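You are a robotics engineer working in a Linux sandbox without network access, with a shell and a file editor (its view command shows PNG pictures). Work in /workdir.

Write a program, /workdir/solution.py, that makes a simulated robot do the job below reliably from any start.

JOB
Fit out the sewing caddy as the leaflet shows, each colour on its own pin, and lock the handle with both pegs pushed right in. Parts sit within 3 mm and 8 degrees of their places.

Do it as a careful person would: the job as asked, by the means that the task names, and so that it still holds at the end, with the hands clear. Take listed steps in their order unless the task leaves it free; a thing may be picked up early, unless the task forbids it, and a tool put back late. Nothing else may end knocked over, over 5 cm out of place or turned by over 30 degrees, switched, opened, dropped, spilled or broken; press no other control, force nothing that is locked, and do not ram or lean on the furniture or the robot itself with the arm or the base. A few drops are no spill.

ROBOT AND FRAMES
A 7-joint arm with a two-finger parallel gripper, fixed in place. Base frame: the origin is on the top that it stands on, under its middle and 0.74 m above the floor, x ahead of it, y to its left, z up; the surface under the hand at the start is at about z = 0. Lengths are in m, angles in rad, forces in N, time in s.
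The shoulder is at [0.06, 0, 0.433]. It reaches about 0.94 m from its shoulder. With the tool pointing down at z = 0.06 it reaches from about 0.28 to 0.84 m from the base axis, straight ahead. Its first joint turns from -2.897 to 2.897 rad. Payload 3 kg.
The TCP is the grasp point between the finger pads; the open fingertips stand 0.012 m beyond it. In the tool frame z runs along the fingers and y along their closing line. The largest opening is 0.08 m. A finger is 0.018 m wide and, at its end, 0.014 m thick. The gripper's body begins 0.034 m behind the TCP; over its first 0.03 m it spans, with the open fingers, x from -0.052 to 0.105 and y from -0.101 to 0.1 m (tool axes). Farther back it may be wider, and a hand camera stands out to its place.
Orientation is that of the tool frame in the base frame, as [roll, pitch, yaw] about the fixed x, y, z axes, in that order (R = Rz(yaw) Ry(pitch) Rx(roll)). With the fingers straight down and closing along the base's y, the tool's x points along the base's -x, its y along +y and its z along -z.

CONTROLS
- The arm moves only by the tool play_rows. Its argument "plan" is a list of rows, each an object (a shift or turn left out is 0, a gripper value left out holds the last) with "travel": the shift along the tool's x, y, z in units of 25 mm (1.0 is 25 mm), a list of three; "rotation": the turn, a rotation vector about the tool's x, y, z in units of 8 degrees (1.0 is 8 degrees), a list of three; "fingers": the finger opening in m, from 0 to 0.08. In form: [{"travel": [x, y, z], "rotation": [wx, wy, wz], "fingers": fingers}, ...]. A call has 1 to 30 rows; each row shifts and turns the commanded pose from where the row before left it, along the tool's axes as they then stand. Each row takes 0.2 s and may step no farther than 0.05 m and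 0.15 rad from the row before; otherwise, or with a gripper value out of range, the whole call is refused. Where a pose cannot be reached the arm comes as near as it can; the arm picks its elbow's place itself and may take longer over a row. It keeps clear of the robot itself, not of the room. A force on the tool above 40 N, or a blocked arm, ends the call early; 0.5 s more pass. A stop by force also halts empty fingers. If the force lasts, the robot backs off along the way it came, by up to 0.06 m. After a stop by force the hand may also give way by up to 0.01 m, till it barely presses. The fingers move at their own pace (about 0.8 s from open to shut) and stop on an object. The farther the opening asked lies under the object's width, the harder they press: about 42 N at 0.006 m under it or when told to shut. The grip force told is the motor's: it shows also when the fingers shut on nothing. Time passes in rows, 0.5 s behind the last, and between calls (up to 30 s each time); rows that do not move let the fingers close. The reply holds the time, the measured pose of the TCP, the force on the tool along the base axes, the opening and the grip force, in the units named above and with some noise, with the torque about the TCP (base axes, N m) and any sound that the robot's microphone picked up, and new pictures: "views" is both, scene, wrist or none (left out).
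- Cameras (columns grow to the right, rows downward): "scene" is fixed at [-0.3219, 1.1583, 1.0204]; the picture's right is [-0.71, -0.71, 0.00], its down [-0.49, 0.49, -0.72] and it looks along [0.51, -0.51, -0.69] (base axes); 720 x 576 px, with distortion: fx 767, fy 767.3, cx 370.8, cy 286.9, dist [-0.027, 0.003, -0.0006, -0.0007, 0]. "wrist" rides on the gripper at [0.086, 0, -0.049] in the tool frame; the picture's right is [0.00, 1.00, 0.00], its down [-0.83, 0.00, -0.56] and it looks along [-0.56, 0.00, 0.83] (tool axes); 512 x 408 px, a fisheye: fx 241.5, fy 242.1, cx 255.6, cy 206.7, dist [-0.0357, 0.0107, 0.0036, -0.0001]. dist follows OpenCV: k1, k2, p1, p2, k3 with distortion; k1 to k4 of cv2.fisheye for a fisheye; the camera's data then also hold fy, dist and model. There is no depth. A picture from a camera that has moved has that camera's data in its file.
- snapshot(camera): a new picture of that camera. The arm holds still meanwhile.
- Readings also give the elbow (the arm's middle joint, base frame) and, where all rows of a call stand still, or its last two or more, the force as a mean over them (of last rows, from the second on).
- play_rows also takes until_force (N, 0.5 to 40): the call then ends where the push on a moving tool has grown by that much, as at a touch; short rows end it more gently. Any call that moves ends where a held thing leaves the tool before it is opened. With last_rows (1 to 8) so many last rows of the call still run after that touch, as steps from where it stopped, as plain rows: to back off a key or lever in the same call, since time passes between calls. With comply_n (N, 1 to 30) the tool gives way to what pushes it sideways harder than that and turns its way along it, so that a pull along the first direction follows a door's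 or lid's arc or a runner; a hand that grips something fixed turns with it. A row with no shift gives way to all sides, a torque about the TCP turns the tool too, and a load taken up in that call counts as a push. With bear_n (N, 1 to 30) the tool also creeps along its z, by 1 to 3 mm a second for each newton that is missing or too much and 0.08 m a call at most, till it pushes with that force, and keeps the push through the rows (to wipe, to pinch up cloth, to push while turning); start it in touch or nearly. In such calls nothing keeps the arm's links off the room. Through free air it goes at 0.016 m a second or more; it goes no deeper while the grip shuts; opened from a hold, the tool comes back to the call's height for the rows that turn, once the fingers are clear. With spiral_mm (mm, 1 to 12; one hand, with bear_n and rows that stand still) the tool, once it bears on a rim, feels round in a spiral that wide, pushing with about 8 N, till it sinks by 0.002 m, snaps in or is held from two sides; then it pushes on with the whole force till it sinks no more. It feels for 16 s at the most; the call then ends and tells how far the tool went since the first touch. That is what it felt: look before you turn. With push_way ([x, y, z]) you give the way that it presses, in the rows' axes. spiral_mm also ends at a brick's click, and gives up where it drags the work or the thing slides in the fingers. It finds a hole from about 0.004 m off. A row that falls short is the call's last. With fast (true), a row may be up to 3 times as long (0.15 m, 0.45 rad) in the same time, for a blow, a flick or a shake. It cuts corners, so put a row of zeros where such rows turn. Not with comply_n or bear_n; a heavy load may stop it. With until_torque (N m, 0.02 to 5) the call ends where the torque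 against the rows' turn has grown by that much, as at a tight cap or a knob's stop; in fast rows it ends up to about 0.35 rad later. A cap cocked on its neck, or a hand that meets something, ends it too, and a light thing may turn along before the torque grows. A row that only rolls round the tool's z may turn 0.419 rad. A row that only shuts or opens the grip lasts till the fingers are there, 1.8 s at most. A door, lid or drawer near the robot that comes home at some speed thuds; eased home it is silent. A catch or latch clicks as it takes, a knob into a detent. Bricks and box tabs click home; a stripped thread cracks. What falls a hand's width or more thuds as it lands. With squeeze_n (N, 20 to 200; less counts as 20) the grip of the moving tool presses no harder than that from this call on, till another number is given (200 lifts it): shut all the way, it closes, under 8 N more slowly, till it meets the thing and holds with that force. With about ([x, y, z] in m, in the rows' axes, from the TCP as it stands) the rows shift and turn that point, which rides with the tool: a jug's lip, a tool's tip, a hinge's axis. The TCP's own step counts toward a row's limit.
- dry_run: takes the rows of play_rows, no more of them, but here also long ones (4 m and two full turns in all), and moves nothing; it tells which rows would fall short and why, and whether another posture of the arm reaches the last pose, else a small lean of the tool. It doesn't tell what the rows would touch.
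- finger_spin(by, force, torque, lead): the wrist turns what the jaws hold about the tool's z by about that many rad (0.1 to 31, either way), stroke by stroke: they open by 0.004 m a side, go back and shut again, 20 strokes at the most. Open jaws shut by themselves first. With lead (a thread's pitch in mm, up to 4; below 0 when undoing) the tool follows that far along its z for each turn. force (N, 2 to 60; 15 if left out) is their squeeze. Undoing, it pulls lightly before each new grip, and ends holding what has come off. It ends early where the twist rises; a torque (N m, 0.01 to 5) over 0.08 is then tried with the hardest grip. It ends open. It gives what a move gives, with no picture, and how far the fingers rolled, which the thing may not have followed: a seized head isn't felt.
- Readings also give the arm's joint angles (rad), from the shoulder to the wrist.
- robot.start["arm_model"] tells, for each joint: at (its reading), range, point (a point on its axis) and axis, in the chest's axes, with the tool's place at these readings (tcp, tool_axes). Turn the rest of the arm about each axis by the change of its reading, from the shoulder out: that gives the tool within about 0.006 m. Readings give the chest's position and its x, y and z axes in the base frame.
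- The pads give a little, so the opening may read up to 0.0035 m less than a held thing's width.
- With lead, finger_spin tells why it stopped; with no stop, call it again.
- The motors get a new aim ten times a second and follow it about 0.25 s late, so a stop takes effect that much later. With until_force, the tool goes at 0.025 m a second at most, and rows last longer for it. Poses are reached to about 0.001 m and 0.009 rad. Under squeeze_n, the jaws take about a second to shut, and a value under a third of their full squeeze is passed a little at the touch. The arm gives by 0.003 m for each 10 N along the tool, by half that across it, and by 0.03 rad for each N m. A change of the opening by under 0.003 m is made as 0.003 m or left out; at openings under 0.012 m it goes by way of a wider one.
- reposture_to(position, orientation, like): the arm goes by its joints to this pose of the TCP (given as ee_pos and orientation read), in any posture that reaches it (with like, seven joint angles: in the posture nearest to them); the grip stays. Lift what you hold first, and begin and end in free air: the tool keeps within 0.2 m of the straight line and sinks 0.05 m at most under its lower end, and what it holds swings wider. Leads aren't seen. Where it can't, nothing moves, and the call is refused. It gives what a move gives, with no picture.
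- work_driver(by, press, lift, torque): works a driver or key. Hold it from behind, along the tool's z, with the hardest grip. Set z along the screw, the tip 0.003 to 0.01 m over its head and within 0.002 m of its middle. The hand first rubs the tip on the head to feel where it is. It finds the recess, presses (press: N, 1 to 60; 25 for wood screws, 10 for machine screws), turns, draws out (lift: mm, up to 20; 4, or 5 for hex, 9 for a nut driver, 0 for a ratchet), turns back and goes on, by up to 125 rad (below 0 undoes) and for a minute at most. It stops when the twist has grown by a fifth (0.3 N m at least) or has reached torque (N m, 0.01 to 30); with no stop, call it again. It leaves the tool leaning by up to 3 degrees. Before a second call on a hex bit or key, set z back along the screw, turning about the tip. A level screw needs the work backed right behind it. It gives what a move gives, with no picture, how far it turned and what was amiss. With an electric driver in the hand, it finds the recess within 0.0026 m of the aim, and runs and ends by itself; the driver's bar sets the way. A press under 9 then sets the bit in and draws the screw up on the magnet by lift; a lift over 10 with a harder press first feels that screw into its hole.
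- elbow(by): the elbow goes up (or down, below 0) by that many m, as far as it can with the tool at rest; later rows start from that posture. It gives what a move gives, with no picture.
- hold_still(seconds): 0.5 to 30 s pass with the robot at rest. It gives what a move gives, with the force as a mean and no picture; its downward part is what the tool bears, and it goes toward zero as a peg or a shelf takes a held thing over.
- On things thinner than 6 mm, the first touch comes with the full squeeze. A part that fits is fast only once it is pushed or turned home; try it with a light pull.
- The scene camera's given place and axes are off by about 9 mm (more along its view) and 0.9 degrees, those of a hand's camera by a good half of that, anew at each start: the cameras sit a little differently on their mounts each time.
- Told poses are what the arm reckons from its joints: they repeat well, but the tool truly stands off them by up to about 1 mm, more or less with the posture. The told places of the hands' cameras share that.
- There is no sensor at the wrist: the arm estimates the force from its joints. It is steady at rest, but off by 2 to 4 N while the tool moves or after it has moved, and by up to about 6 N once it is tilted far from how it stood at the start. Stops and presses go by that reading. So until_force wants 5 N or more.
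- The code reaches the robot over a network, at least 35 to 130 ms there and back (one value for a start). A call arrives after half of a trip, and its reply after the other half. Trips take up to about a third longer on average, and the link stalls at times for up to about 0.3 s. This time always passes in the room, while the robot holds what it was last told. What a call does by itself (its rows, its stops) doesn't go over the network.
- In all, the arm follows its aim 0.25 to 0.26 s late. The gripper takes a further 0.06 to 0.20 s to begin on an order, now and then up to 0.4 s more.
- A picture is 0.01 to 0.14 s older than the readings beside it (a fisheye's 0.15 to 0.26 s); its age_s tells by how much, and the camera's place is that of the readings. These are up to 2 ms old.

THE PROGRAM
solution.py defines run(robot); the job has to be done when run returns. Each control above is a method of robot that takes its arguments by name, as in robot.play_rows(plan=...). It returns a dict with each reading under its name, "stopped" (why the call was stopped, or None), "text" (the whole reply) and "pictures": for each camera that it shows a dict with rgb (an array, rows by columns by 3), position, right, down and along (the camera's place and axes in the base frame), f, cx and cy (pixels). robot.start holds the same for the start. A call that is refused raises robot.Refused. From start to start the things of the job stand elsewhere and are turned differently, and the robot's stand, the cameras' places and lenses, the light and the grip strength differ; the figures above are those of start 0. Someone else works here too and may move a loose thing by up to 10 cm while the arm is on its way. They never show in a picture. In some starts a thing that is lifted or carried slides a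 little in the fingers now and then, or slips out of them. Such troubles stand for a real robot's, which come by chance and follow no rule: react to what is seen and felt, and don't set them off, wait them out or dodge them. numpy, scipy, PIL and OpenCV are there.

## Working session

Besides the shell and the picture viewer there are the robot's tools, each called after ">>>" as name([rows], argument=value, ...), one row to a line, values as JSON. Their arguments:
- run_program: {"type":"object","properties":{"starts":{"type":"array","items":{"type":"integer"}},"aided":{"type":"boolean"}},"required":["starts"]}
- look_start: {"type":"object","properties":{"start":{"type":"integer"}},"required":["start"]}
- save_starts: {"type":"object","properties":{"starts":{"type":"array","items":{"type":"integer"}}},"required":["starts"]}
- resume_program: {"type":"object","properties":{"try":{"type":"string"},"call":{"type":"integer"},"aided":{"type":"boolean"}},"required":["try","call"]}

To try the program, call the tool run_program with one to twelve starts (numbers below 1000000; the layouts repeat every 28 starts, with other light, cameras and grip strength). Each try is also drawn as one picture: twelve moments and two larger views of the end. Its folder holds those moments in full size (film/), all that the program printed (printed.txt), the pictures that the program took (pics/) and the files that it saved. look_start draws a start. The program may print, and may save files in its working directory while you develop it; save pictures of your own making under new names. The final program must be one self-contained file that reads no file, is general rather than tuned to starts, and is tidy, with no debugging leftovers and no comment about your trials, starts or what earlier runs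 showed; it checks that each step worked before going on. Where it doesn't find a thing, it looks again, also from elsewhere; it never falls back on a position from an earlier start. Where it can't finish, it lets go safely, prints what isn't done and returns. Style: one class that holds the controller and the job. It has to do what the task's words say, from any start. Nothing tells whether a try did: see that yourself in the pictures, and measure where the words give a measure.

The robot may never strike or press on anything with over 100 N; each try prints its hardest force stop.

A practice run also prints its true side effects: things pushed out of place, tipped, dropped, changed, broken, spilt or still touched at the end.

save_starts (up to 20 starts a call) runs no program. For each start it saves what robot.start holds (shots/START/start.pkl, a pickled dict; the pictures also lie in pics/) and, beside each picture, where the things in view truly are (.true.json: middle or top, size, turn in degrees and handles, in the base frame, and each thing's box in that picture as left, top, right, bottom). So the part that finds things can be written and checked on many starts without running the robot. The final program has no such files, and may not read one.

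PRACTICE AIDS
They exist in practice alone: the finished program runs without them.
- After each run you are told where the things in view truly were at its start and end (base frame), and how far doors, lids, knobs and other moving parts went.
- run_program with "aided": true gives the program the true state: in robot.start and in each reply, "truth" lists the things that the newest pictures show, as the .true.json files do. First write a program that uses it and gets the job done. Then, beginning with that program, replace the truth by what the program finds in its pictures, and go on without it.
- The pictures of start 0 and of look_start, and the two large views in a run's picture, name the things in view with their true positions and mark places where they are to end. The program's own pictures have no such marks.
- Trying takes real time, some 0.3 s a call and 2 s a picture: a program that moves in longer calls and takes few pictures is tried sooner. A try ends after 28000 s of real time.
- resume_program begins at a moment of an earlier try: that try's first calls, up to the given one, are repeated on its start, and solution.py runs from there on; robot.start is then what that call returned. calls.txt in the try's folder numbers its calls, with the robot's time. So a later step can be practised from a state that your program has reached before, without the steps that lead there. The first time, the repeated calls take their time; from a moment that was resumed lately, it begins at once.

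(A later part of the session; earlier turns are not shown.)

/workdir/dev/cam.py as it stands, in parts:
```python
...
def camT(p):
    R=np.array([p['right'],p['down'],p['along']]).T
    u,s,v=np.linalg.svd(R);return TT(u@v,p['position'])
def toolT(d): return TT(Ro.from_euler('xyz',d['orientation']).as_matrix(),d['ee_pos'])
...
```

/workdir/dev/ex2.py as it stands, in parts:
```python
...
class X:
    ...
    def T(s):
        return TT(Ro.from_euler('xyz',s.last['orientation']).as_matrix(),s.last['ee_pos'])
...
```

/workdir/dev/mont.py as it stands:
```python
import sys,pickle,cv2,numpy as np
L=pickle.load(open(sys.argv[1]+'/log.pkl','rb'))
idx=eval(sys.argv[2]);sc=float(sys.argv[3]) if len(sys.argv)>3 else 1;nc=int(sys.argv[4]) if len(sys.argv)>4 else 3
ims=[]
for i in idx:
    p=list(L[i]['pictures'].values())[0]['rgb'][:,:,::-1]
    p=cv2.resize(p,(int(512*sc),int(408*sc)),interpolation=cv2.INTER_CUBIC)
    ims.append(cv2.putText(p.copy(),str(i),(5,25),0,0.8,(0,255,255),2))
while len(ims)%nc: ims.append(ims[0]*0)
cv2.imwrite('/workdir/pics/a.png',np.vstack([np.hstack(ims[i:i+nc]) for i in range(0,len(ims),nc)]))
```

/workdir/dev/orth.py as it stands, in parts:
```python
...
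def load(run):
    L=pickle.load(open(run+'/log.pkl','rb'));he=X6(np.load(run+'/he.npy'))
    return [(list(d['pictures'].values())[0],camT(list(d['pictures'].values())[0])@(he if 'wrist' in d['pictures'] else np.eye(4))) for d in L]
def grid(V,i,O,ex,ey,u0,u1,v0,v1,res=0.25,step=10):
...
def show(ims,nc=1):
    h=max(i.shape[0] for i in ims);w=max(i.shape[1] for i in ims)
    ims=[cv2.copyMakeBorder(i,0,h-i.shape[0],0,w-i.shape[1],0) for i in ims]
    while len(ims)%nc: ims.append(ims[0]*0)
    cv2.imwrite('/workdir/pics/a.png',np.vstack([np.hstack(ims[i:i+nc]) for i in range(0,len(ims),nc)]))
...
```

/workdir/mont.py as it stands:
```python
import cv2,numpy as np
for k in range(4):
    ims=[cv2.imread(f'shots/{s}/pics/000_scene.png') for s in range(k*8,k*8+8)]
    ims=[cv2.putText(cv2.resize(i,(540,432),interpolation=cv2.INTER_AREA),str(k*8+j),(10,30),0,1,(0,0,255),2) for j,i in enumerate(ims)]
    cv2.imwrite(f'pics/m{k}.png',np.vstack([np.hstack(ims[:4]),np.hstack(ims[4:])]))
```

>>> run_program(starts=[13])

```text
start 13: the program ran to its end; ended at 119 s after 97 calls; force stops 0; side effects: none; picture: runs/007_start13/film.png
truly, at the start (base frame, m): sewing caddy middle [0.278, 0.498, 0.042], turned -89.0 degrees; long divider middle [0.433, 0.5, 0.027], turned -89.0 degrees; cross divider middle [0.37, 0.774, 0.027], turned 1.0 degrees; cross divider middle [0.371, 0.714, 0.027], turned 1.0 degrees; red cotton reel middle [0.345, 0.226, 0.035], turned 39.0 degrees; orange cotton reel middle [0.385, 0.312, 0.035], turned -129.0 degrees; yellow cotton reel middle [0.41, 0.223, 0.035], turned 172.0 degrees; green cotton reel middle [0.045, 0.409, 0.026], turned 180.0 degrees; blue cotton reel middle [0.291, 0.223, 0.035], turned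 -89.0 degrees; purple cotton reel middle [0.44, 0.29, 0.035], turned -89.0 degrees; wound bobbin middle [0.297, 0.159, 0.015], turned -89.0 degrees; pincushion middle [0.217, 0.183, 0.038], turned -89.0 degrees; needle case middle [0.403, 0.172, 0.046], turned -29.0 degrees; steel thimble middle [0.339, 0.173, 0.021], turned -92.0 degrees; carrying handle middle [0.324, 0.837, 0.072], turned 1.0 degrees; locking peg middle [0.211, 0.719, 0.026], turned 91.0 degrees
truly, at the end (base frame, m): sewing caddy middle [0.278, 0.498, 0.042], turned -89.0 degrees; long divider middle [0.433, 0.5, 0.027], turned -89.0 degrees; cross divider middle [0.37, 0.774, 0.027], turned 1.0 degrees; cross divider middle [0.371, 0.714, 0.027], turned 1.0 degrees; red cotton reel middle [0.345, 0.226, 0.035], turned 39.0 degrees; orange cotton reel middle [0.385, 0.312, 0.035], turned -129.0 degrees; yellow cotton reel middle [0.41, 0.223, 0.035], turned 172.0 degrees; green cotton reel middle [0.045, 0.409, 0.026], turned 180.0 degrees; blue cotton reel middle [0.291, 0.223, 0.035], turned -89.0 degrees; purple cotton reel middle [0.44, 0.29, 0.035], turned -89.0 degrees; wound bobbin middle [0.297, 0.159, 0.015], turned -89.0 degrees; pincushion middle [0.217, 0.183, 0.038], turned -89.0 degrees; needle case middle [0.403, 0.172, 0.046], turned -29.0 degrees; steel thimble middle [0.339, 0.173, 0.021], turned -92.0 degrees; carrying handle middle [0.324, 0.837, 0.072], turned 1.0 degrees; locking peg middle [0.211, 0.719, 0.026], turned 91.0 degrees
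2 0.12] err mm [1.4 0.1 0.1] deg [0.0274 0.0607 0.134 ] q [1.365, 0.476, -0.215, 2.424, 0.384, 0.267, 1.761] F [1.5, 0.8, 0.7] None t 80.5
go [0.3  0.3  0.14] err mm [0.7 0.  0.2] deg [-0.1787 -0.1454 -0.1258] q [1.178, 0.278, -0.201, 2.728, 0.342, 0.152, 1.435] F [0.8, 2.4, 1.1] None t 82.7
go [0.35 0.22 0.12] err mm [ 0.4  0.3 -0.9] deg [ 0.0916  0.1717 -0.206 ] q [0.672, 0.323, -0.002, 2.775, 0.101, 0.044, 0.574] F [1.0, 1.4, 1.3] None t 85.4
go [0.39 0.17 0.12] err mm [ 0.9  0.1 -1. ] deg [-0.0913  0.0001 -0.0913] q [0.508, 0.332, -0.016, 2.756, 0.061, 0.056, 0.435] F [1.2, 1.3, 1.6] None t 87.2
go [0.33 0.17 0.11] err mm [ 1.   0.5 -1. ] deg [-0.0913  0.0001 -0.0913] q [0.571, 0.33, 0.017, 2.89, 0.094, -0.077, 0.494] F [0.8, 0.1, 0.9] None t 89.0
go [0.34 0.17 0.12] err mm [ 1.1  0.3 -0.7] deg [ 0.1861  0.0569 -0.0686] q [0.621, 0.295, 0.04, 2.862, 0.459, -0.019, 0.988] F [0.7, -0.5, -0.6] None t 91.8
go [0.36 0.15 0.12] err mm [ 1.  0. -1.] deg [-0.2099 -0.1296 -0.0187] q [0.686, 0.311, -0.052, 2.817, 0.684, 0.019, 1.347] F [0.0, 1.9, 1.3] None t 94.2
go [0.4  0.17 0.14] err mm [ 0.3  0.  -0.7] deg [-0.2099 -0.1296 -0.0187] q [0.887, 0.288, -0.3, 2.726, 0.524, 0.162, 1.478] F [-0.3, 0.7, 1.1] None t 96.0
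go [0.36 0.17 0.14] err mm [ 0.   0.2 -0.9] deg [-0.0235 -0.1145 -0.2059] q [0.593, 0.218, -0.045, 2.855, 0.12, 0.066, 0.433] F [2.3, 0.5, 0.4] None t 99.6
go [0.36 0.15 0.11] err mm [ 0.7  0.2 -0.9] deg [0.1455 0.3076 0.0108] q [0.415, 0.34, -0.016, 2.841, -0.239, -0.037, -0.147] F [2.2, 1.4, 0.6] None t 102.4
go [0.35 0.15 0.11] err mm [ 0.7  0.1 -0.7] deg [ 0.1145 -0.0914 -0.1264] q [0.412, 0.344, -0.086, 2.838, -0.607, -0.051, -0.63] F [0.4, 1.4, 1.4] None t 105.2
go [0.35 0.11 0.08] err mm [ 0.8  0.3 -0.9] deg [ 0.1145 -0.0914 -0.1264] q [0.478, 0.485, -0.255, 2.831, -0.637, -0.201, -0.689] F [1.8, 0.7, 0.6] None t 107.0
go [0.35 0.2  0.13] err mm [ 0.8  0.  -0.8] deg [ 0.1145 -0.0914 -0.1264] q [0.347, 0.281, 0.126, 2.8, -0.522, 0.07, -0.581] F [0.0, -1.9, -1.2] None t 109.0
go [0.33 0.3  0.3 ] err mm [ 0.5 -0.3 -0.7] deg [-0.0001 -0.0913 -0.1263] q [0.307, -0.243, 0.555, 2.688, 0.204, 0.668, -0.88] F [0.4, 0.4, -2.0] None t 111.4
go [0.33 0.3  0.3 ] err mm [ 1.  -0.3 -0.6] deg [ 0.2058 -0.0574 -0.0339] q [0.101, -0.283, 0.771, 2.684, 0.314, 0.682, 0.606] F [-0.1, 0.3, 0.0] None t 115.3
go [0.33 0.2  0.3 ] err mm [ 0.8  0.3 -0.8] deg [ 0.1029 -0.1783 -0.0226] q [-0.035, -0.552, 0.773, 2.868, 0.555, 0.766, 1.286] F [-0.3, 1.3, 1.4] None t 118.5
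```

```bash
cd /workdir/runs/007_start13; grep -v '^go' printed.txt | grep -v -E '^(chest|elbow|torque|width|gripper|wrist_f)' | sed 's/  */ /g' | cut -c1-330 | head -60; python3 /workdir/dev/ba.py . | tail -9;  python3 - <<'E'
import sys;sys.path.insert(0,'/workdir/dev')
from orth import *
L=pickle.load(open('log.pkl','rb'))
ims=[]
for i in range(3):
    p=L[i]['pictures']['scene'];T=toolT(L[i]);V=[(p,camT(p))]
    ex=T[:3,0] if i==0 else T[:3,1]
    ims.append(grid(V,0,T[:3,3],ex,-T[:3,2],-130,130,-30,200,0.3))
show(ims[:2],2)
E
```

```text
[[[-1. -0.0026 0.0007 0.0197]
 [-0.0026 1. -0.0008 0.3778]
 [-0.0007 -0.0008 -1. 0.3032]
 [ 0. 0. 0. 1. ]]] [[-1. -0.0016 0. 0.0198]
 [-0.0016 1. -0.0004 0.3781]
 [ 0. -0.0004 -1. 0.3037]
 [ 0. 0. 0. 1. ]]
rp [0.1512 0.6717 0.2522] err [ 0.361 -0.114 -0.456] 0.27 q [ 1.37 0.53 0.01 1.89 1.08 0.6 -0.28] [0.] dq [-0.05 -0. 0.05 0. -0.02 -0.02 0.01] None 3.1
rp [0.1512 0.6717 0.2522] err [-0.039 0.286 -0.156] 0.18 q [ 1.37 0.53 0.01 1.89 1.08 0.6 -1.85] [0.] dq [-0.07 0. 0.08 0. -0.05 -0.02 0.02] None 6.9
time: 7.9
ee_pos: [0.1511, 0.672, 0.252]
orientation: [3.138, 0.654, -0.801]
mean force: [0.58, -0.2, -0.04]
joint angles: [1.302, 0.531, 0.084, 1.892, 1.035, 0.576, -1.827]
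joints allow a turn about the tool's z of: [4.014, -3.142]
grip 0.03 0.0296 0.0 [0.3, -0.2, 0.0]
grip 0.08 0.08 0.0 [0.6, -0.3, -0.1]
rp [0.25 0.55 0.25] err [ 0.1 -0.4 -0.4] 0.29 q [ 1.24 0.35 -0. 2.1 -0. 0.69 1.24] [0.] dq [ 0.01 -0. -0.01 0. 0.01 -0.01 -0.01] None 15.4
time: 18.5
ee_pos: [0.2494, 0.5503, 0.25]
orientation: [3.14, -0.002, 1.663]
joint angles: [2.379, 0.918, -1.265, 2.023, 1.045, 1.068, 2.075]
out of reach, approached as far as the arm can: row 6 (row 6: the arm would meet the robot's body; short by 0.0 m and 0.209 rad)
joints allow a turn about the tool's z of: [0.0, -6.283]
time: 19.4
ee_pos: [0.2501, 0.5497, 0.2495]
orientation: [3.14, -0.002, 1.951]
joint angles: [2.36, 0.871, -1.23, 2.03, 1.0, 1.03, 1.806]
joints allow a turn about the tool's z of: [0.175, -5.934]
rp [0.25 0.55 0.25] err [0.3 0.2 0. ] 0.35 q [ 1.24 0.35 -0. 2.1 -0. 0.69 1.24] [0.] dq [-0.01 -0. 0.01 0. -0.01 -0.01 0. ] None 22.5
12 5721 11449 [-3.931  -0.4822 -9.9296] [-0.1681  0.2215  0.0984] 0.4516613920228196
4 4915 11449 [ -4.3092  -0.7298 -10.0096] [-0.2191  0.2668  0.1025] 0.344457183545078
1.5 4301 11449 [-4.4309 -0.8842 -9.9021] [-0.2322  0.283   0.1   ] 0.2848503194675427
12 926 2116 [-4.0222 -0.9852 -9.3947] [-0.1764  0.2462  0.1269] 0.48284622635855523
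4 816 2116 [-4.3852 -1.0176 -9.6931] [-0.226   0.2786  0.1348] 0.38296002558268394
1.5 693 2116 [-4.491  -1.104  -9.5121] [-0.226  0.296  0.134] 0.3075824500294598
12 1527 3119 [-3.6557 -0.6759 -9.4874] [-0.1386  0.2037  0.0553] 0.46418329521040314
4 1275 3119 [-4.2069 -0.7822 -9.6955] [-0.1922  0.2597  0.0888] 0.31235711174787917
1.5 1132 3119 [-4.4592 -0.9491 -9.5745] [-0.217   0.2888  0.0926] 0.2594174722342078
```

View /workdir/pics/a.png

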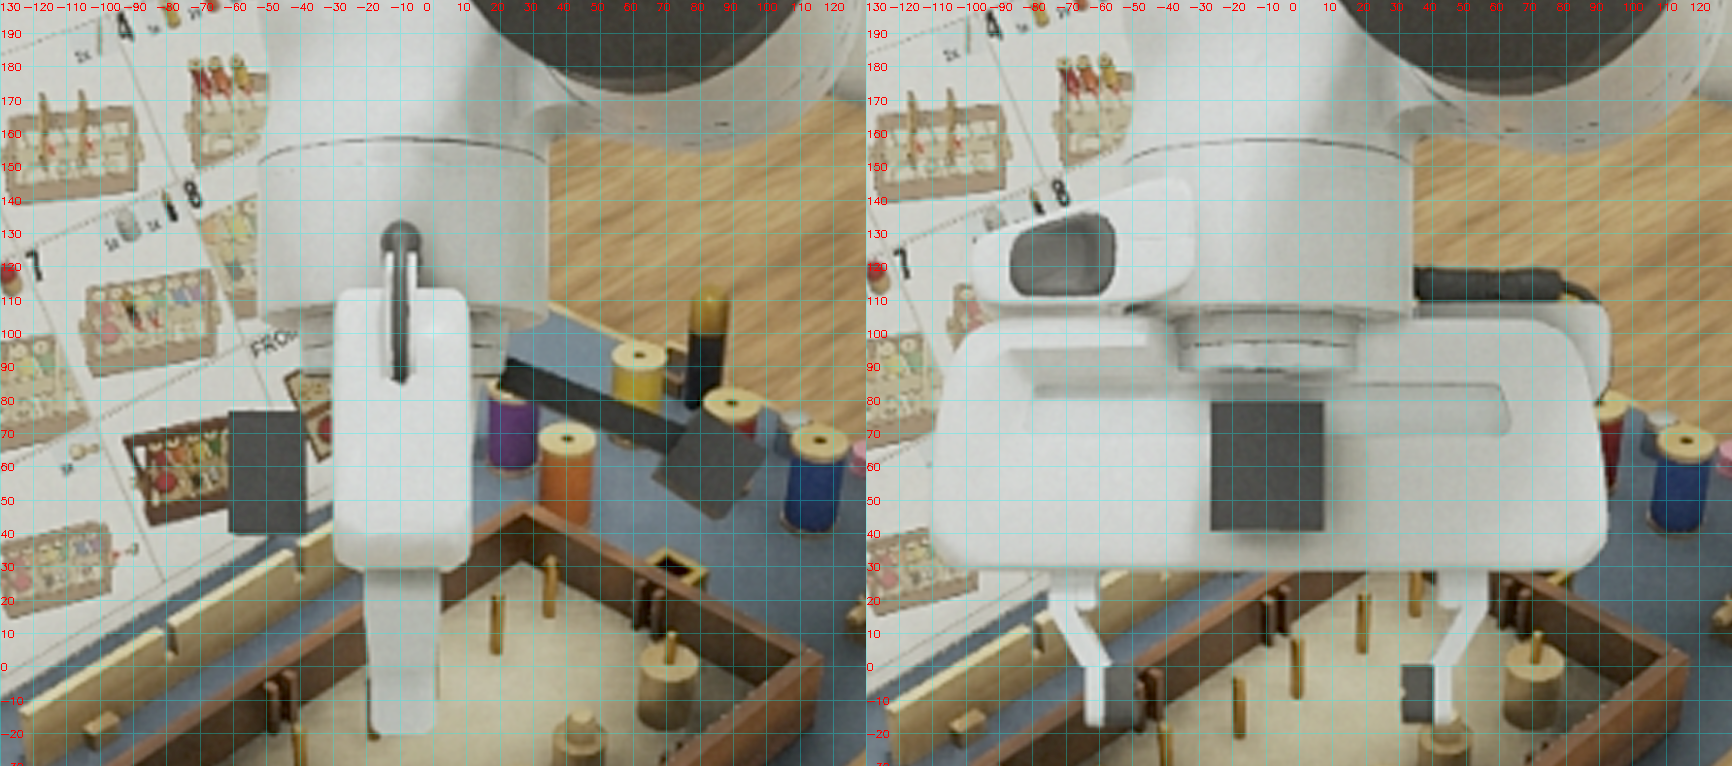

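```bash
cd /workdir/runs/007_start13
python3 /workdir/dev/mont.py . "[6,8,11,15,16,19]" 1.33 3
```

```text
(no output)
```

View /workdir/pics/a.png

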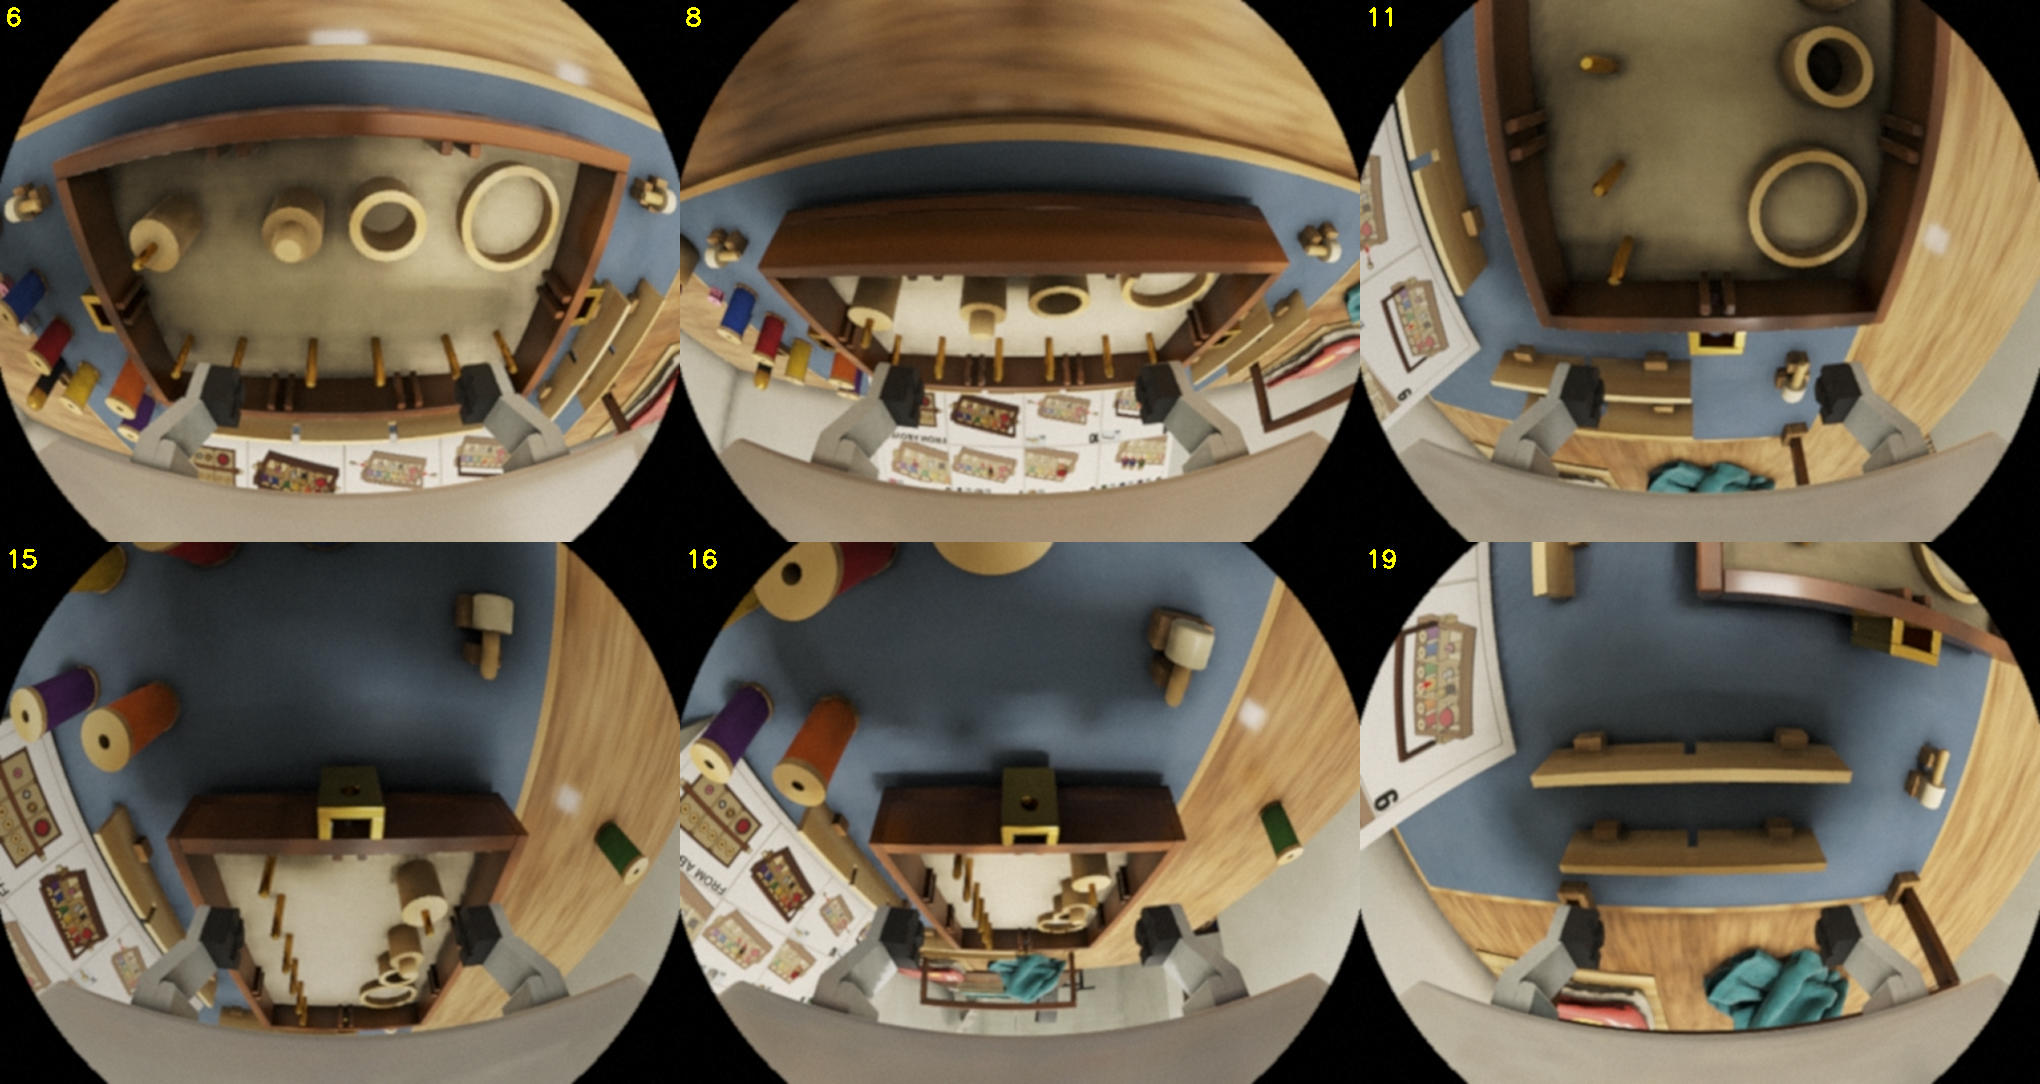

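```bash
mkdir -p /workdir/dev/src; cd /workdir; cat > dev/src/10_geometry.py <<'E'
# ---------------------------------------------------------------- poses

def pose(rotation=np.eye(3), place=(0, 0, 0)):
    matrix = np.eye(4)
    matrix[:3, :3], matrix[:3, 3] = rotation, place
    return matrix


def shift(x=0.0, y=0.0, z=0.0):
    return pose(place=(x, y, z))


def turn(axis, angle):
    return pose(Rotation.from_euler(axis, angle).as_matrix())


def twist(vector):
    """The pose of a shift (first three numbers) and a rotation vector."""
    return pose(Rotation.from_rotvec(vector[3:]).as_matrix(), vector[:3])


def untwist(matrix):
    return np.r_[matrix[:3, 3], Rotation.from_matrix(matrix[:3, :3]).as_rotvec()]


def inverse(matrix):
    return pose(matrix[:3, :3].T, -matrix[:3, :3].T @ matrix[:3, 3])


def apply(matrix, points):
    return np.asarray(points) @ matrix[:3, :3].T + matrix[:3, 3]


def unit(vector):
    return vector / (norm(vector, axis=-1, keepdims=True) + 1e-12)


def along(axis, place):
    """A pose at the place with its z along the axis and its y level."""
    z = unit(np.asarray(axis, float))
    y = unit(np.cross(UP, z)) if abs(z[2]) < 0.99999 else np.array([0.0, 1.0, 0.0])
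    return pose(np.c_[np.cross(y, z), y, z], place)


def gap(one, other):
    """The distance and the angle between two poses."""
    step = untwist(inverse(one) @ other)
    return norm(step[:3]), norm(step[3:])


def blend(one, other, share):
    return one @ twist(untwist(inverse(one) @ other) * share)


def slant(axis, other=(0, 0, 1)):
    return np.arccos(np.clip(np.dot(axis, other), -1, 1))


# ---------------------------------------------------------------- shapes

def box(x0, x1, y0, y1, z0, z1, colour):
    return "box", np.array([sorted((x0, x1)), sorted((y0, y1)), sorted((z0, z1))]).T * MM, colour


def lathe(profile, x=0.0, y=0.0):
    """A turned piece: rows of radius, height and the colour up to that point."""
    return "lathe", np.array([(x, y) + row[:2] for row in profile]) * MM, [row[2] for row in profile[1:]]


def solid(*pieces):
    """Gathers boxes and turned pieces (given in mm) into one shape."""
    boxes = [piece for piece in pieces if piece[0] == "box"]
    lathes = [piece for piece in pieces if piece[0] == "lathe"]
    cones = [np.c_[rows[:-1], rows[1:, 2:]] for _, rows, _ in lathes]
    hulls = [corners for _, corners, _ in boxes]
    drums = [(*rows[0, :2], rows[:, 2].max(), rows[:, 3].min(), rows[:, 3].max()) for _, rows, _ in lathes]
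    ends = np.array(hulls + [[(x - r, y - r, z0), (x + r, y + r, z1)] for x, y, r, z0, z1 in drums])
    low, high = ends[:, 0].min(0), ends[:, 1].max(0)
    return Shape(np.array(hulls).reshape(-1, 2, 3), np.vstack(cones + [np.zeros((0, 6))]),
                 [piece[1:] for piece in lathes], np.array(drums).reshape(-1, 5),
                 [piece[2] for piece in boxes] + [colour for piece in lathes for colour in piece[2]],
                 (low + high) / 2, norm(high - low) / 2)


def cast(shape, where, eye, rays):
    """How far each ray from the eye goes till it meets the shape, and which face that is."""
    eye, rays = apply(inverse(where), eye), rays @ where[:3, :3]
    depth, face = np.full(len(rays), np.inf), np.full(len(rays), -1)
    aim = shape.middle - eye
    near = np.flatnonzero(norm(aim - rays * np.maximum(rays @ aim, 0)[:, None], axis=1) < shape.radius)
    if not len(near):
        return depth, face
    rays = np.where(np.abs(rays[near]) < 1e-4, 1e-4, rays[near])
    ends = (shape.boxes - eye)[None] / rays[:, None, None]
    enter, leave = ends.min(2).max(2), ends.max(2).min(2)
    hits = [np.where((enter < leave) & (enter > 0), enter, np.inf)]
    x, y, r0, z0, r1, z1 = shape.cones.T
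    t0, dt = (z0 - eye[2]) / rays[:, 2:], (z1 - z0) / rays[:, 2:]
    ax, ay = eye[0] - x + t0 * rays[:, :1], eye[1] - y + t0 * rays[:, 1:2]
    bx, by = dt * rays[:, :1], dt * rays[:, 1:2]
    a, b = bx * bx + by * by - (r1 - r0) ** 2, ax * bx + ay * by - r0 * (r1 - r0)
    with np.errstate(invalid="ignore", divide="ignore"):
        root = np.sqrt(b * b - a * (ax * ax + ay * ay - r0 * r0))
        share = np.array([(-b - root) / a, (-b + root) / a])
        t = t0 + share * dt
        hits.append(np.where((share >= 0) & (share <= 1) & (t > 0), t, np.inf).min(0))
    hits = np.hstack(hits)
    depth[near] = hits.min(1)
    face[near] = np.where(np.isfinite(depth[near]), hits.argmin(1), -1)
    return depth, face


def distance(shape, where, points):
    """Signed distance of the points from the shape, turned pieces counting as full drums."""
    points = apply(inverse(where), points)[..., None, :]
    out = np.abs(points - shape.boxes.mean(1)) - (shape.boxes[:, 1] - shape.boxes[:, 0]) / 2
    x, y, r, z0, z1 = shape.drums.T
    side = np.stack([np.hypot(points[..., 0] - x, points[..., 1] - y) - r,
                     np.abs(points[..., 2] - (z0 + z1) / 2) - (z1 - z0) / 2], -1)
    return np.concatenate([norm(np.maximum(d, 0), axis=-1) + np.minimum(d.max(-1), 0) for d in (out, side)], -1).min(-1)


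def spread(length, spacing):
    count = max(1, int(round(length / spacing)))
    return (np.arange(count)[:, None] + 0.5) / count


def outline(shape, where, eye, spacing):
    """Points and directions of the shape's creases and contours as seen from the eye (shape's frame)."""
    eye = apply(inverse(where), eye)
    points, tangents = [np.zeros((0, 3))], [np.zeros((0, 3))]

    def line(start, end):
        shares = spread(norm(end - start), spacing)
        points.append(start + shares * (end - start))
        tangents.append(np.tile(unit(end - start), (len(shares), 1)))

    for corners in shape.boxes:
        for axis in range(3):
            u, v = (axis + 1) % 3, (axis + 2) % 3
            for i, j in ((0, 0), (0, 1), (1, 0), (1, 1)):
                faces_eye = (eye[u] > corners[i, u]) == i or (eye[v] > corners[j, v]) == j
                if faces_eye and corners[1, axis] - corners[0, axis] > spacing / 2:
                    ends = corners.copy()
                    ends[:, u], ends[:, v] = corners[i, u], corners[j, v]
                    line(*ends)
    for rows, colours in shape.lathes:
        centre, r, z = np.r_[rows[0, :2], 0], rows[:, 2], rows[:, 3]
        away, bearing = np.hypot(*(eye - centre)[:2]) + 1e-9, np.arctan2(*(eye - centre)[1::-1])
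        steps = unit(np.c_[np.diff(r), np.diff(z)])
        for k, (dr, dz) in enumerate(steps):
            cosine = (r[k] + dr / dz * (eye[2] - z[k])) / away if dz > 0.01 else 2
            if abs(cosine) < 1 and np.hypot(r[k + 1] - r[k], z[k + 1] - z[k]) > spacing / 3:
                for angle in bearing + np.arccos(cosine) * np.array([1, -1]):
                    radial = np.array([np.cos(angle), np.sin(angle), 0])
                    line(centre + r[k] * radial + z[k] * UP, centre + r[k + 1] * radial + z[k + 1] * UP)
        for k in np.flatnonzero(r > 0):
            angles = 2 * np.pi * spread(2 * np.pi * r[k], spacing)[:, 0]
            before, after = max(k - 1, 0), min(k, len(steps) - 1)
            facing = [dz * (away * np.cos(angles - bearing) - r[k]) > dr * (eye[2] - z[k])
                      for dr, dz in steps[[before, after]]]
            crease = before == after or steps[before] @ steps[after] < 0.75 or colours[before] != colours[after]
            angles = angles[facing[0] | facing[1] if crease else facing[0] != facing[1]]
            points.append(centre + np.c_[r[k] * np.cos(angles), r[k] * np.sin(angles), z[k] + 0 * angles])
            tangents.append(np.c_[-np.sin(angles), np.cos(angles), 0 * angles])
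    return np.vstack(points), np.vstack(tangents)


# ---------------------------------------------------------------- lenses

def project(lens, camera, points):
    """Pixels of points for a camera at the given pose."""
    x, y, z = np.moveaxis((points - camera[:3, 3]) @ camera[:3, :3], -1, 0)
    k, radius = lens["dist"], np.hypot(x, y) + 1e-12
    if lens["model"] == "fisheye":
        angle = np.arctan2(radius, z)
        scale = angle * np.polyval([*k[3::-1], 1], angle * angle) / radius
    else:
        z = np.maximum(z, 0.3 * radius + 1e-6)
        scale = np.polyval([k[4], k[1], k[0], 1], (radius / z) ** 2) / z
    return np.stack([lens["cx"] + lens["f"] * scale * x, lens["cy"] + lens["fy"] * scale * y], -1)


def sight(lens, camera, pixels):
    """Unit rays through pixels for a camera at the given pose."""
    x, y = (pixels[..., 0] - lens["cx"]) / lens["f"], (pixels[..., 1] - lens["cy"]) / lens["fy"]
    k, fisheye = lens["dist"], lens["model"] == "fisheye"
    bent = true = np.hypot(x, y) + 1e-12
    for _ in range(6):
        true = bent / np.polyval([*k[3::-1], 1] if fisheye else [k[4], k[1], k[0], 1], true * true)
    angle = true if fisheye else np.arctan(true)
    return np.stack([np.sin(angle) * x / bent, np.sin(angle) * y / bent, np.cos(angle)], -1) @ camera[:3, :3].T


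def sample(image, pixels):
    """The image's values at any array of pixels."""
    flat = pixels.reshape(-1, 2).astype(np.float32)
    padded = np.resize(flat, (len(flat) // 1024 + 1, 1024, 2)) if len(flat) else np.zeros((1, 1, 2), np.float32)
    values = cv2.remap(image, padded, None, cv2.INTER_LINEAR)
    return values.reshape(-1, *image.shape[2:])[:len(flat)].reshape(pixels.shape[:-1] + image.shape[2:])


E
cat > dev/src/00_head.py <<'E'
from collections import namedtuple

import cv2
import numpy as np
from numpy.linalg import norm
from scipy.spatial.transform import Rotation

MM = 0.001
DEG = np.pi / 180
UP = np.array([0.0, 0.0, 1.0])

Shape = namedtuple("Shape", "boxes cones lathes drums colours middle radius")


E
cat > dev/metro.py <<'E'
import sys,pickle;sys.path.insert(0,'/workdir/dev')
exec(open('/workdir/dev/src/00_head.py').read()+open('/workdir/dev/src/10_geometry.py').read())
from cam import camT,toolT
np.set_printoptions(precision=3,suppress=True,linewidth=200)
def loadv(run):
    L=pickle.load(open(run+'/log.pkl','rb'));he=twist(np.load(run+'/he.npy'));V={}
    for i,d in enumerate(L):
        if 'wrist' not in d['pictures']:continue
        p=d['pictures']['wrist'];ok=np.zeros(p['rgb'].shape[:2],np.uint8);cv2.circle(ok,(256,206),246,1,-1)
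        ok[350:]=0;ok[265:,:190]=0;ok[265:,325:]=0;ok[:3]=0
        V[i]=dict(lens=p,told=camT(p),cam=camT(p)@he,im=cv2.GaussianBlur(np.sqrt(p['rgb'].astype(np.float32)/255),(0,0),0.6),ok=ok.astype(np.float32),tool=toolT(d))
    return V,he
def visible(v,shape,W,P,others=()):
    eye=v['cam'][:3,3];Pw=apply(W,P);d=norm(Pw-eye,axis=1);r=(Pw-eye)/d[:,None]
    ok=cast(shape,W,eye,r)[0]>d-0.0012
    for s,w in others: ok&=cast(s,w,eye,r)[0]>d-0.0012
    return ok&(sample(v['ok'],project(v['lens'],v['cam'],Pw))>0.99)
def match(v,Pw,Tw,R):
    uv=project(v['lens'],v['cam'],Pw);t=unit(project(v['lens'],v['cam'],Pw+1e-4*Tw)-uv);n=t[:,::-1]*[1,-1]
    s=np.arange(-R-1,R+1.01,0.5)
    pr=sum(sample(v['im'],uv[:,None]+s[None,:,None]*n[:,None]+k*t[:,None]) for k in (-1.2,0,1.2))/3
    g=norm(pr[:,2:]-pr[:,:-2],axis=2);s=s[1:-1]
    pk=(g[:,1:-1]>=g[:,:-2])&(g[:,1:-1]>g[:,2:])
    sc=pk*g[:,1:-1]*np.exp(-0.5*(s[1:-1]/(R/2))**2);k=sc.argmax(1)+1;i=np.arange(len(k))
    a,b,c=g[i,k-1],g[i,k],g[i,k+1];off=s[k]+0.25*(a-c)/(a-2*b+c-1e-9)
    w=np.clip((b-0.012)/0.05,0,1)*(sc.max(1)>0)
    return uv+np.clip(off,-R-1,R+1)[:,None]*n,n,w
def fit(V,ids,make,par,free,W,he,fit_he=False,fit_view=True,Rs=(4,3,2,2,1.5,1.5),px=4,others=(),pose_sig=(5e-3,)*3+(0.05,)*3,verbose=True,psig=2.0):
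    par=dict(par);p0=dict(par);dv={i:np.zeros(6) for i in ids};W0=W.copy()
    nf=len(free);n=nf+12+6*len(ids)
    for R in Rs:
        shape=make(par);shapes=[make({**par,k:par[k]+1e-4}) for k in free]
        H=np.zeros((n,n));b=np.zeros(n);allr=[]
        for j,i in enumerate(ids):
            v=V[i];v['cam']=v['told']@he@twist(dv[i]);eye=v['cam'][:3,3]
            sp=px*norm(apply(W,shape.middle)-eye)/241
            P,T=outline(shape,W,eye,sp);ok=visible(v,shape,W,P,others)
            if ok.sum()<5:continue
            Pw=apply(W,P[ok]);m,nn,w=match(v,Pw,T[ok]@W[:3,:3].T,R)
            f=lambda cam,X:(project(v['lens'],cam,X)*nn).sum(1)
            f0=f(v['cam'],Pw);r=(m*nn).sum(1)-f0;J=np.zeros((len(r),n))
            for k,s in enumerate(shapes):
                Q=outline(s,W,eye,sp)[0]
                if len(Q)==len(P):J[:,k]=(f(v['cam'],apply(W,Q[ok]))-f0)/1e-4
            for k in range(6):
                e=twist(np.eye(6)[k]*1e-6)
                J[:,nf+k]=(f(v['cam'],apply(W@e,P[ok]))-f0)/1e-6
                J[:,nf+6+k]=J[:,nf+12+6*j+k]=(f(v['cam']@e,Pw)-f0)/1e-6
            allr.append(r[w>0.5]);w=w/(1+(r/(R/4))**2)/0.5**2
            H+=J.T@(J*w[:,None]);b+=J.T@(w*r)
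        sig=np.r_[[psig]*nf,pose_sig,[1e-2 if fit_he else 1e-7]*6,([3e-4]*3+[1e-3]*3 if fit_view else [1e-7]*6)*len(ids)]
        cur=np.r_[[par[k]-p0[k] for k in free],untwist(inverse(W0)@W),np.zeros(6),np.concatenate([dv[i] for i in ids])]
        H+=np.diag(sig**-2.);b-=cur/sig**2
        d=np.linalg.solve(H,b)
        for k,x in zip(free,d):par[k]+=x
        W=W@twist(d[nf:nf+6]);he=he@twist(d[nf+6:nf+12])
        for j,i in enumerate(ids):dv[i]+=d[nf+12+6*j:nf+18+6*j]
    sd=np.sqrt(np.diag(np.linalg.inv(H)))
    if verbose:
        print('med res',np.median(np.abs(np.concatenate(allr))).round(3),'pose',W[:3,3]*1e3,np.degrees(Rotation.from_matrix(W[:3,:3]).as_euler('xyz')),'he',untwist(he)*[1e3,1e3,1e3,57.3,57.3,57.3])
        print(' '.join('%s=%.2f(%.2f)'%(k,par[k],s) for k,s in zip(free,sd)))
    for i in ids:V[i]['cam']=V[i]['told']@he@twist(dv[i])
    return par,W,he,dv
def draw(v,items,zoom=3,crop=None,size=None):
    im=cv2.resize((255*(v['lens']['rgb']/255.)**0.6).astype(np.uint8)[:,:,::-1],None,fx=zoom,fy=zoom,interpolation=cv2.INTER_CUBIC);U=[]
    for shape,W in items:
        P,T=outline(shape,W,v['cam'][:3,3],3*norm(apply(W,shape.middle)-v['cam'][:3,3])/241);ok=visible(v,shape,W,P,items)
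        uv=project(v['lens'],v['cam'],apply(W,P[ok]));U.append(uv)
        for u in uv:cv2.circle(im,tuple(np.round(((u+0.5)*zoom-0.5)*4).astype(int)),4,(0,255,0),-1,cv2.LINE_AA,2)
    if size:
        c=np.round(np.vstack(U).mean(0)*zoom).astype(int) if len(np.vstack(U)) else (0,0)
        return cv2.getRectSubPix(im,(size,size),(float(c[0]),float(c[1])))
    return im
def show(ims,nc=1):
    h=max(i.shape[0] for i in ims);w=max(i.shape[1] for i in ims)
    ims=[cv2.copyMakeBorder(i,0,h-i.shape[0],0,w-i.shape[1],0) for i in ims]
    while len(ims)%nc: ims.append(ims[0]*0)
    cv2.imwrite('/workdir/pics/a.png',np.vstack([np.hstack(ims[i:i+nc]) for i in range(0,len(ims),nc)]))
E
cat > dev/m_caddy.py <<'E'
from metro import *
V,he=loadv('/workdir/runs/007_start13')
par=dict(ox=135,oy=90,ix=126,iy=81,h=46,fl=7,gx=41,g0=3.6,g1=8,gd=6,gh=45,sx=151,sy=13.5,six=147,siy=9,sh=45,p1=19,p2=63,p3=102,py=42,pr=2.4,ph=52,pt=1.5,ptz=48,
 rx=-82,ry=-42,ro=28.5,ri=24,rh=22,cx=-18.5,cy=-42,co=16.5,ci=11.5,ch=38,tx=23,ty=-42,tr=12.5,th=38,t1=7,t2=5.5,tt=52,bx=82,by=-42,br=13,bh=44,bp=2.3,bt=64)
def make(p):
    globals().update({'_'+k:v for k,v in p.items()})
    L=[box(-_ix,_ix,-_iy,_iy,_fl-2,_fl,'f')]
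    for s in (1,-1):
        L+=[box(-_ox,_ox,s*_iy,s*_oy,0,_h,'w'),box(s*_ix,s*_ox,-_iy,_iy,0,_h,'w'),box(s*_six,s*_sx,-_sy,_sy,0,_sh,'b')]
        for t in (1,-1):
            L+=[box(s*_ix,s*(_ix-_gd),t*_g0,t*_g1,_fl,_gh,'w'),box(s*_ox,s*_six,t*_siy,t*_sy,0,_sh,'b')]
            for u in (1,-1):L.append(box(t*_gx+u*_g0,t*_gx+u*_g1,s*_iy,s*(_iy-_gd),_fl,_gh,'w'))
        for x in (_p1,_p2,_p3):L.append(lathe([(_pr,_fl,0),(_pr,_ptz,'b'),(_pt,_ph,'b'),(0,_ph,'b')],s*x,_py))
    L.append(lathe([(_ro,_fl,0),(_ro,_rh,'l'),(_ri,_rh,'l'),(_ri,_fl,'l')],_rx,_ry))
    L.append(lathe([(_co,_fl,0),(_co,_ch,'l'),(_ci,_ch,'l'),(_ci,_fl,'l')],_cx,_cy))
    L.append(lathe([(_tr,_fl,0),(_tr,_th,'l'),(_t1,_th,'l'),(_t2,_tt,'l'),(0,_tt,'l')],_tx,_ty))
    L.append(lathe([(_br,_fl,0),(_br,_bh,'l'),(_bp,_bh,'l'),(_bp,_bt,'b'),(0,_bt,'b')],_bx,_by))
    return solid(*L)
W=shift(0.278,0.498,0.009)@turn('z',-89*DEG)
ids=[3,4,5,6,7,8,9,10,11,12,13,14,15,16,25,26,27,28]
par,W,he,dv=fit(V,ids,make,par,list(par),W,he,True,False,Rs=(6,5,4,3,3),pose_sig=(3e-3,3e-3,1e-5,1e-5,1e-5,0.03),psig=4)
par,W,he,dv=fit(V,ids,make,par,list(par),W,he,True,True,Rs=(3,2,2,1.5),pose_sig=(3e-3,3e-3,1e-5,1e-5,1e-5,0.03))
print(np.array([dv[i] for i in ids]).std(0)*1e3)
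pickle.dump((par,W,he),open('/workdir/dev/caddy_fit.pkl','wb'))
show([draw(V[i],[(make(par),W)],2) for i in (4,9,12,15)],2)
E
cd dev; time python3 m_caddy.py
```

```text
med res 0.51 pose [277.411 499.135   9.004] [  0.      0.    -89.257] he [-4.387 -1.572 -9.115 -0.354  0.313  0.082]
ox=135.27(0.02) oy=89.67(0.01) ix=126.09(0.02) iy=81.17(0.01) h=48.08(0.04) fl=8.94(0.06) gx=42.04(0.01) g0=3.43(0.01) g1=7.94(0.01) gd=5.54(0.02) gh=45.76(0.05) sx=149.92(0.05) sy=13.72(0.03) six=146.57(0.05) siy=8.62(0.03) sh=46.26(0.06) p1=19.04(0.02) p2=64.09(0.02) p3=102.24(0.03) py=43.02(0.02) pr=2.59(0.01) ph=52.42(0.06) pt=1.93(0.03) ptz=50.18(0.24) rx=-81.82(0.03) ry=-41.77(0.02) ro=27.93(0.02) ri=24.19(0.02) rh=20.41(0.06) cx=-18.12(0.02) cy=-42.10(0.02) co=16.16(0.01) ci=11.27(0.02) ch=38.42(0.05) tx=22.68(0.04) ty=-41.70(0.03) tr=12.22(0.03) th=40.62(0.11) t1=6.57(0.07) t2=5.65(0.05) tt=52.00(0.12) bx=83.03(0.03) by=-42.22(0.02) br=13.08(0.02) bh=48.38(0.06) bp=2.00(0.03) bt=64.14(0.12)
med res 0.39 pose [277.243 499.131   9.004] [  0.      0.    -89.372] he [-4.206 -1.982 -8.383 -0.298  0.264  0.15 ]
ox=135.22(0.12) oy=89.58(0.08) ix=125.93(0.11) iy=81.02(0.07) h=47.32(0.13) fl=8.84(0.13) gx=42.10(0.04) g0=3.35(0.01) g1=8.04(0.02) gd=5.51(0.02) gh=44.91(0.13) sx=150.18(0.15) sy=13.66(0.03) six=146.09(0.14) siy=8.43(0.04) sh=46.52(0.14) p1=19.04(0.02) p2=64.08(0.06) p3=102.27(0.09) py=43.07(0.04) pr=2.61(0.01) ph=51.61(0.14) pt=1.90(0.03) ptz=49.44(0.27) rx=-82.04(0.08) ry=-41.86(0.05) ro=27.95(0.04) ri=24.19(0.04) rh=19.05(0.13) cx=-18.06(0.03) cy=-42.06(0.04) co=16.18(0.02) ci=11.27(0.02) ch=37.56(0.13) tx=22.21(0.06) ty=-41.83(0.05) tr=12.06(0.04) th=41.01(0.17) t1=6.66(0.08) t2=5.64(0.06) tt=51.42(0.20) bx=83.05(0.08) by=-42.11(0.04) br=13.10(0.02) bh=47.60(0.13) bp=2.04(0.03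) bt=63.53(0.19)
[0.112 0.252 0.211 0.791 1.053 0.628]
real	1m2.107s
user	1m18.301s
sys	0m0.555s
```

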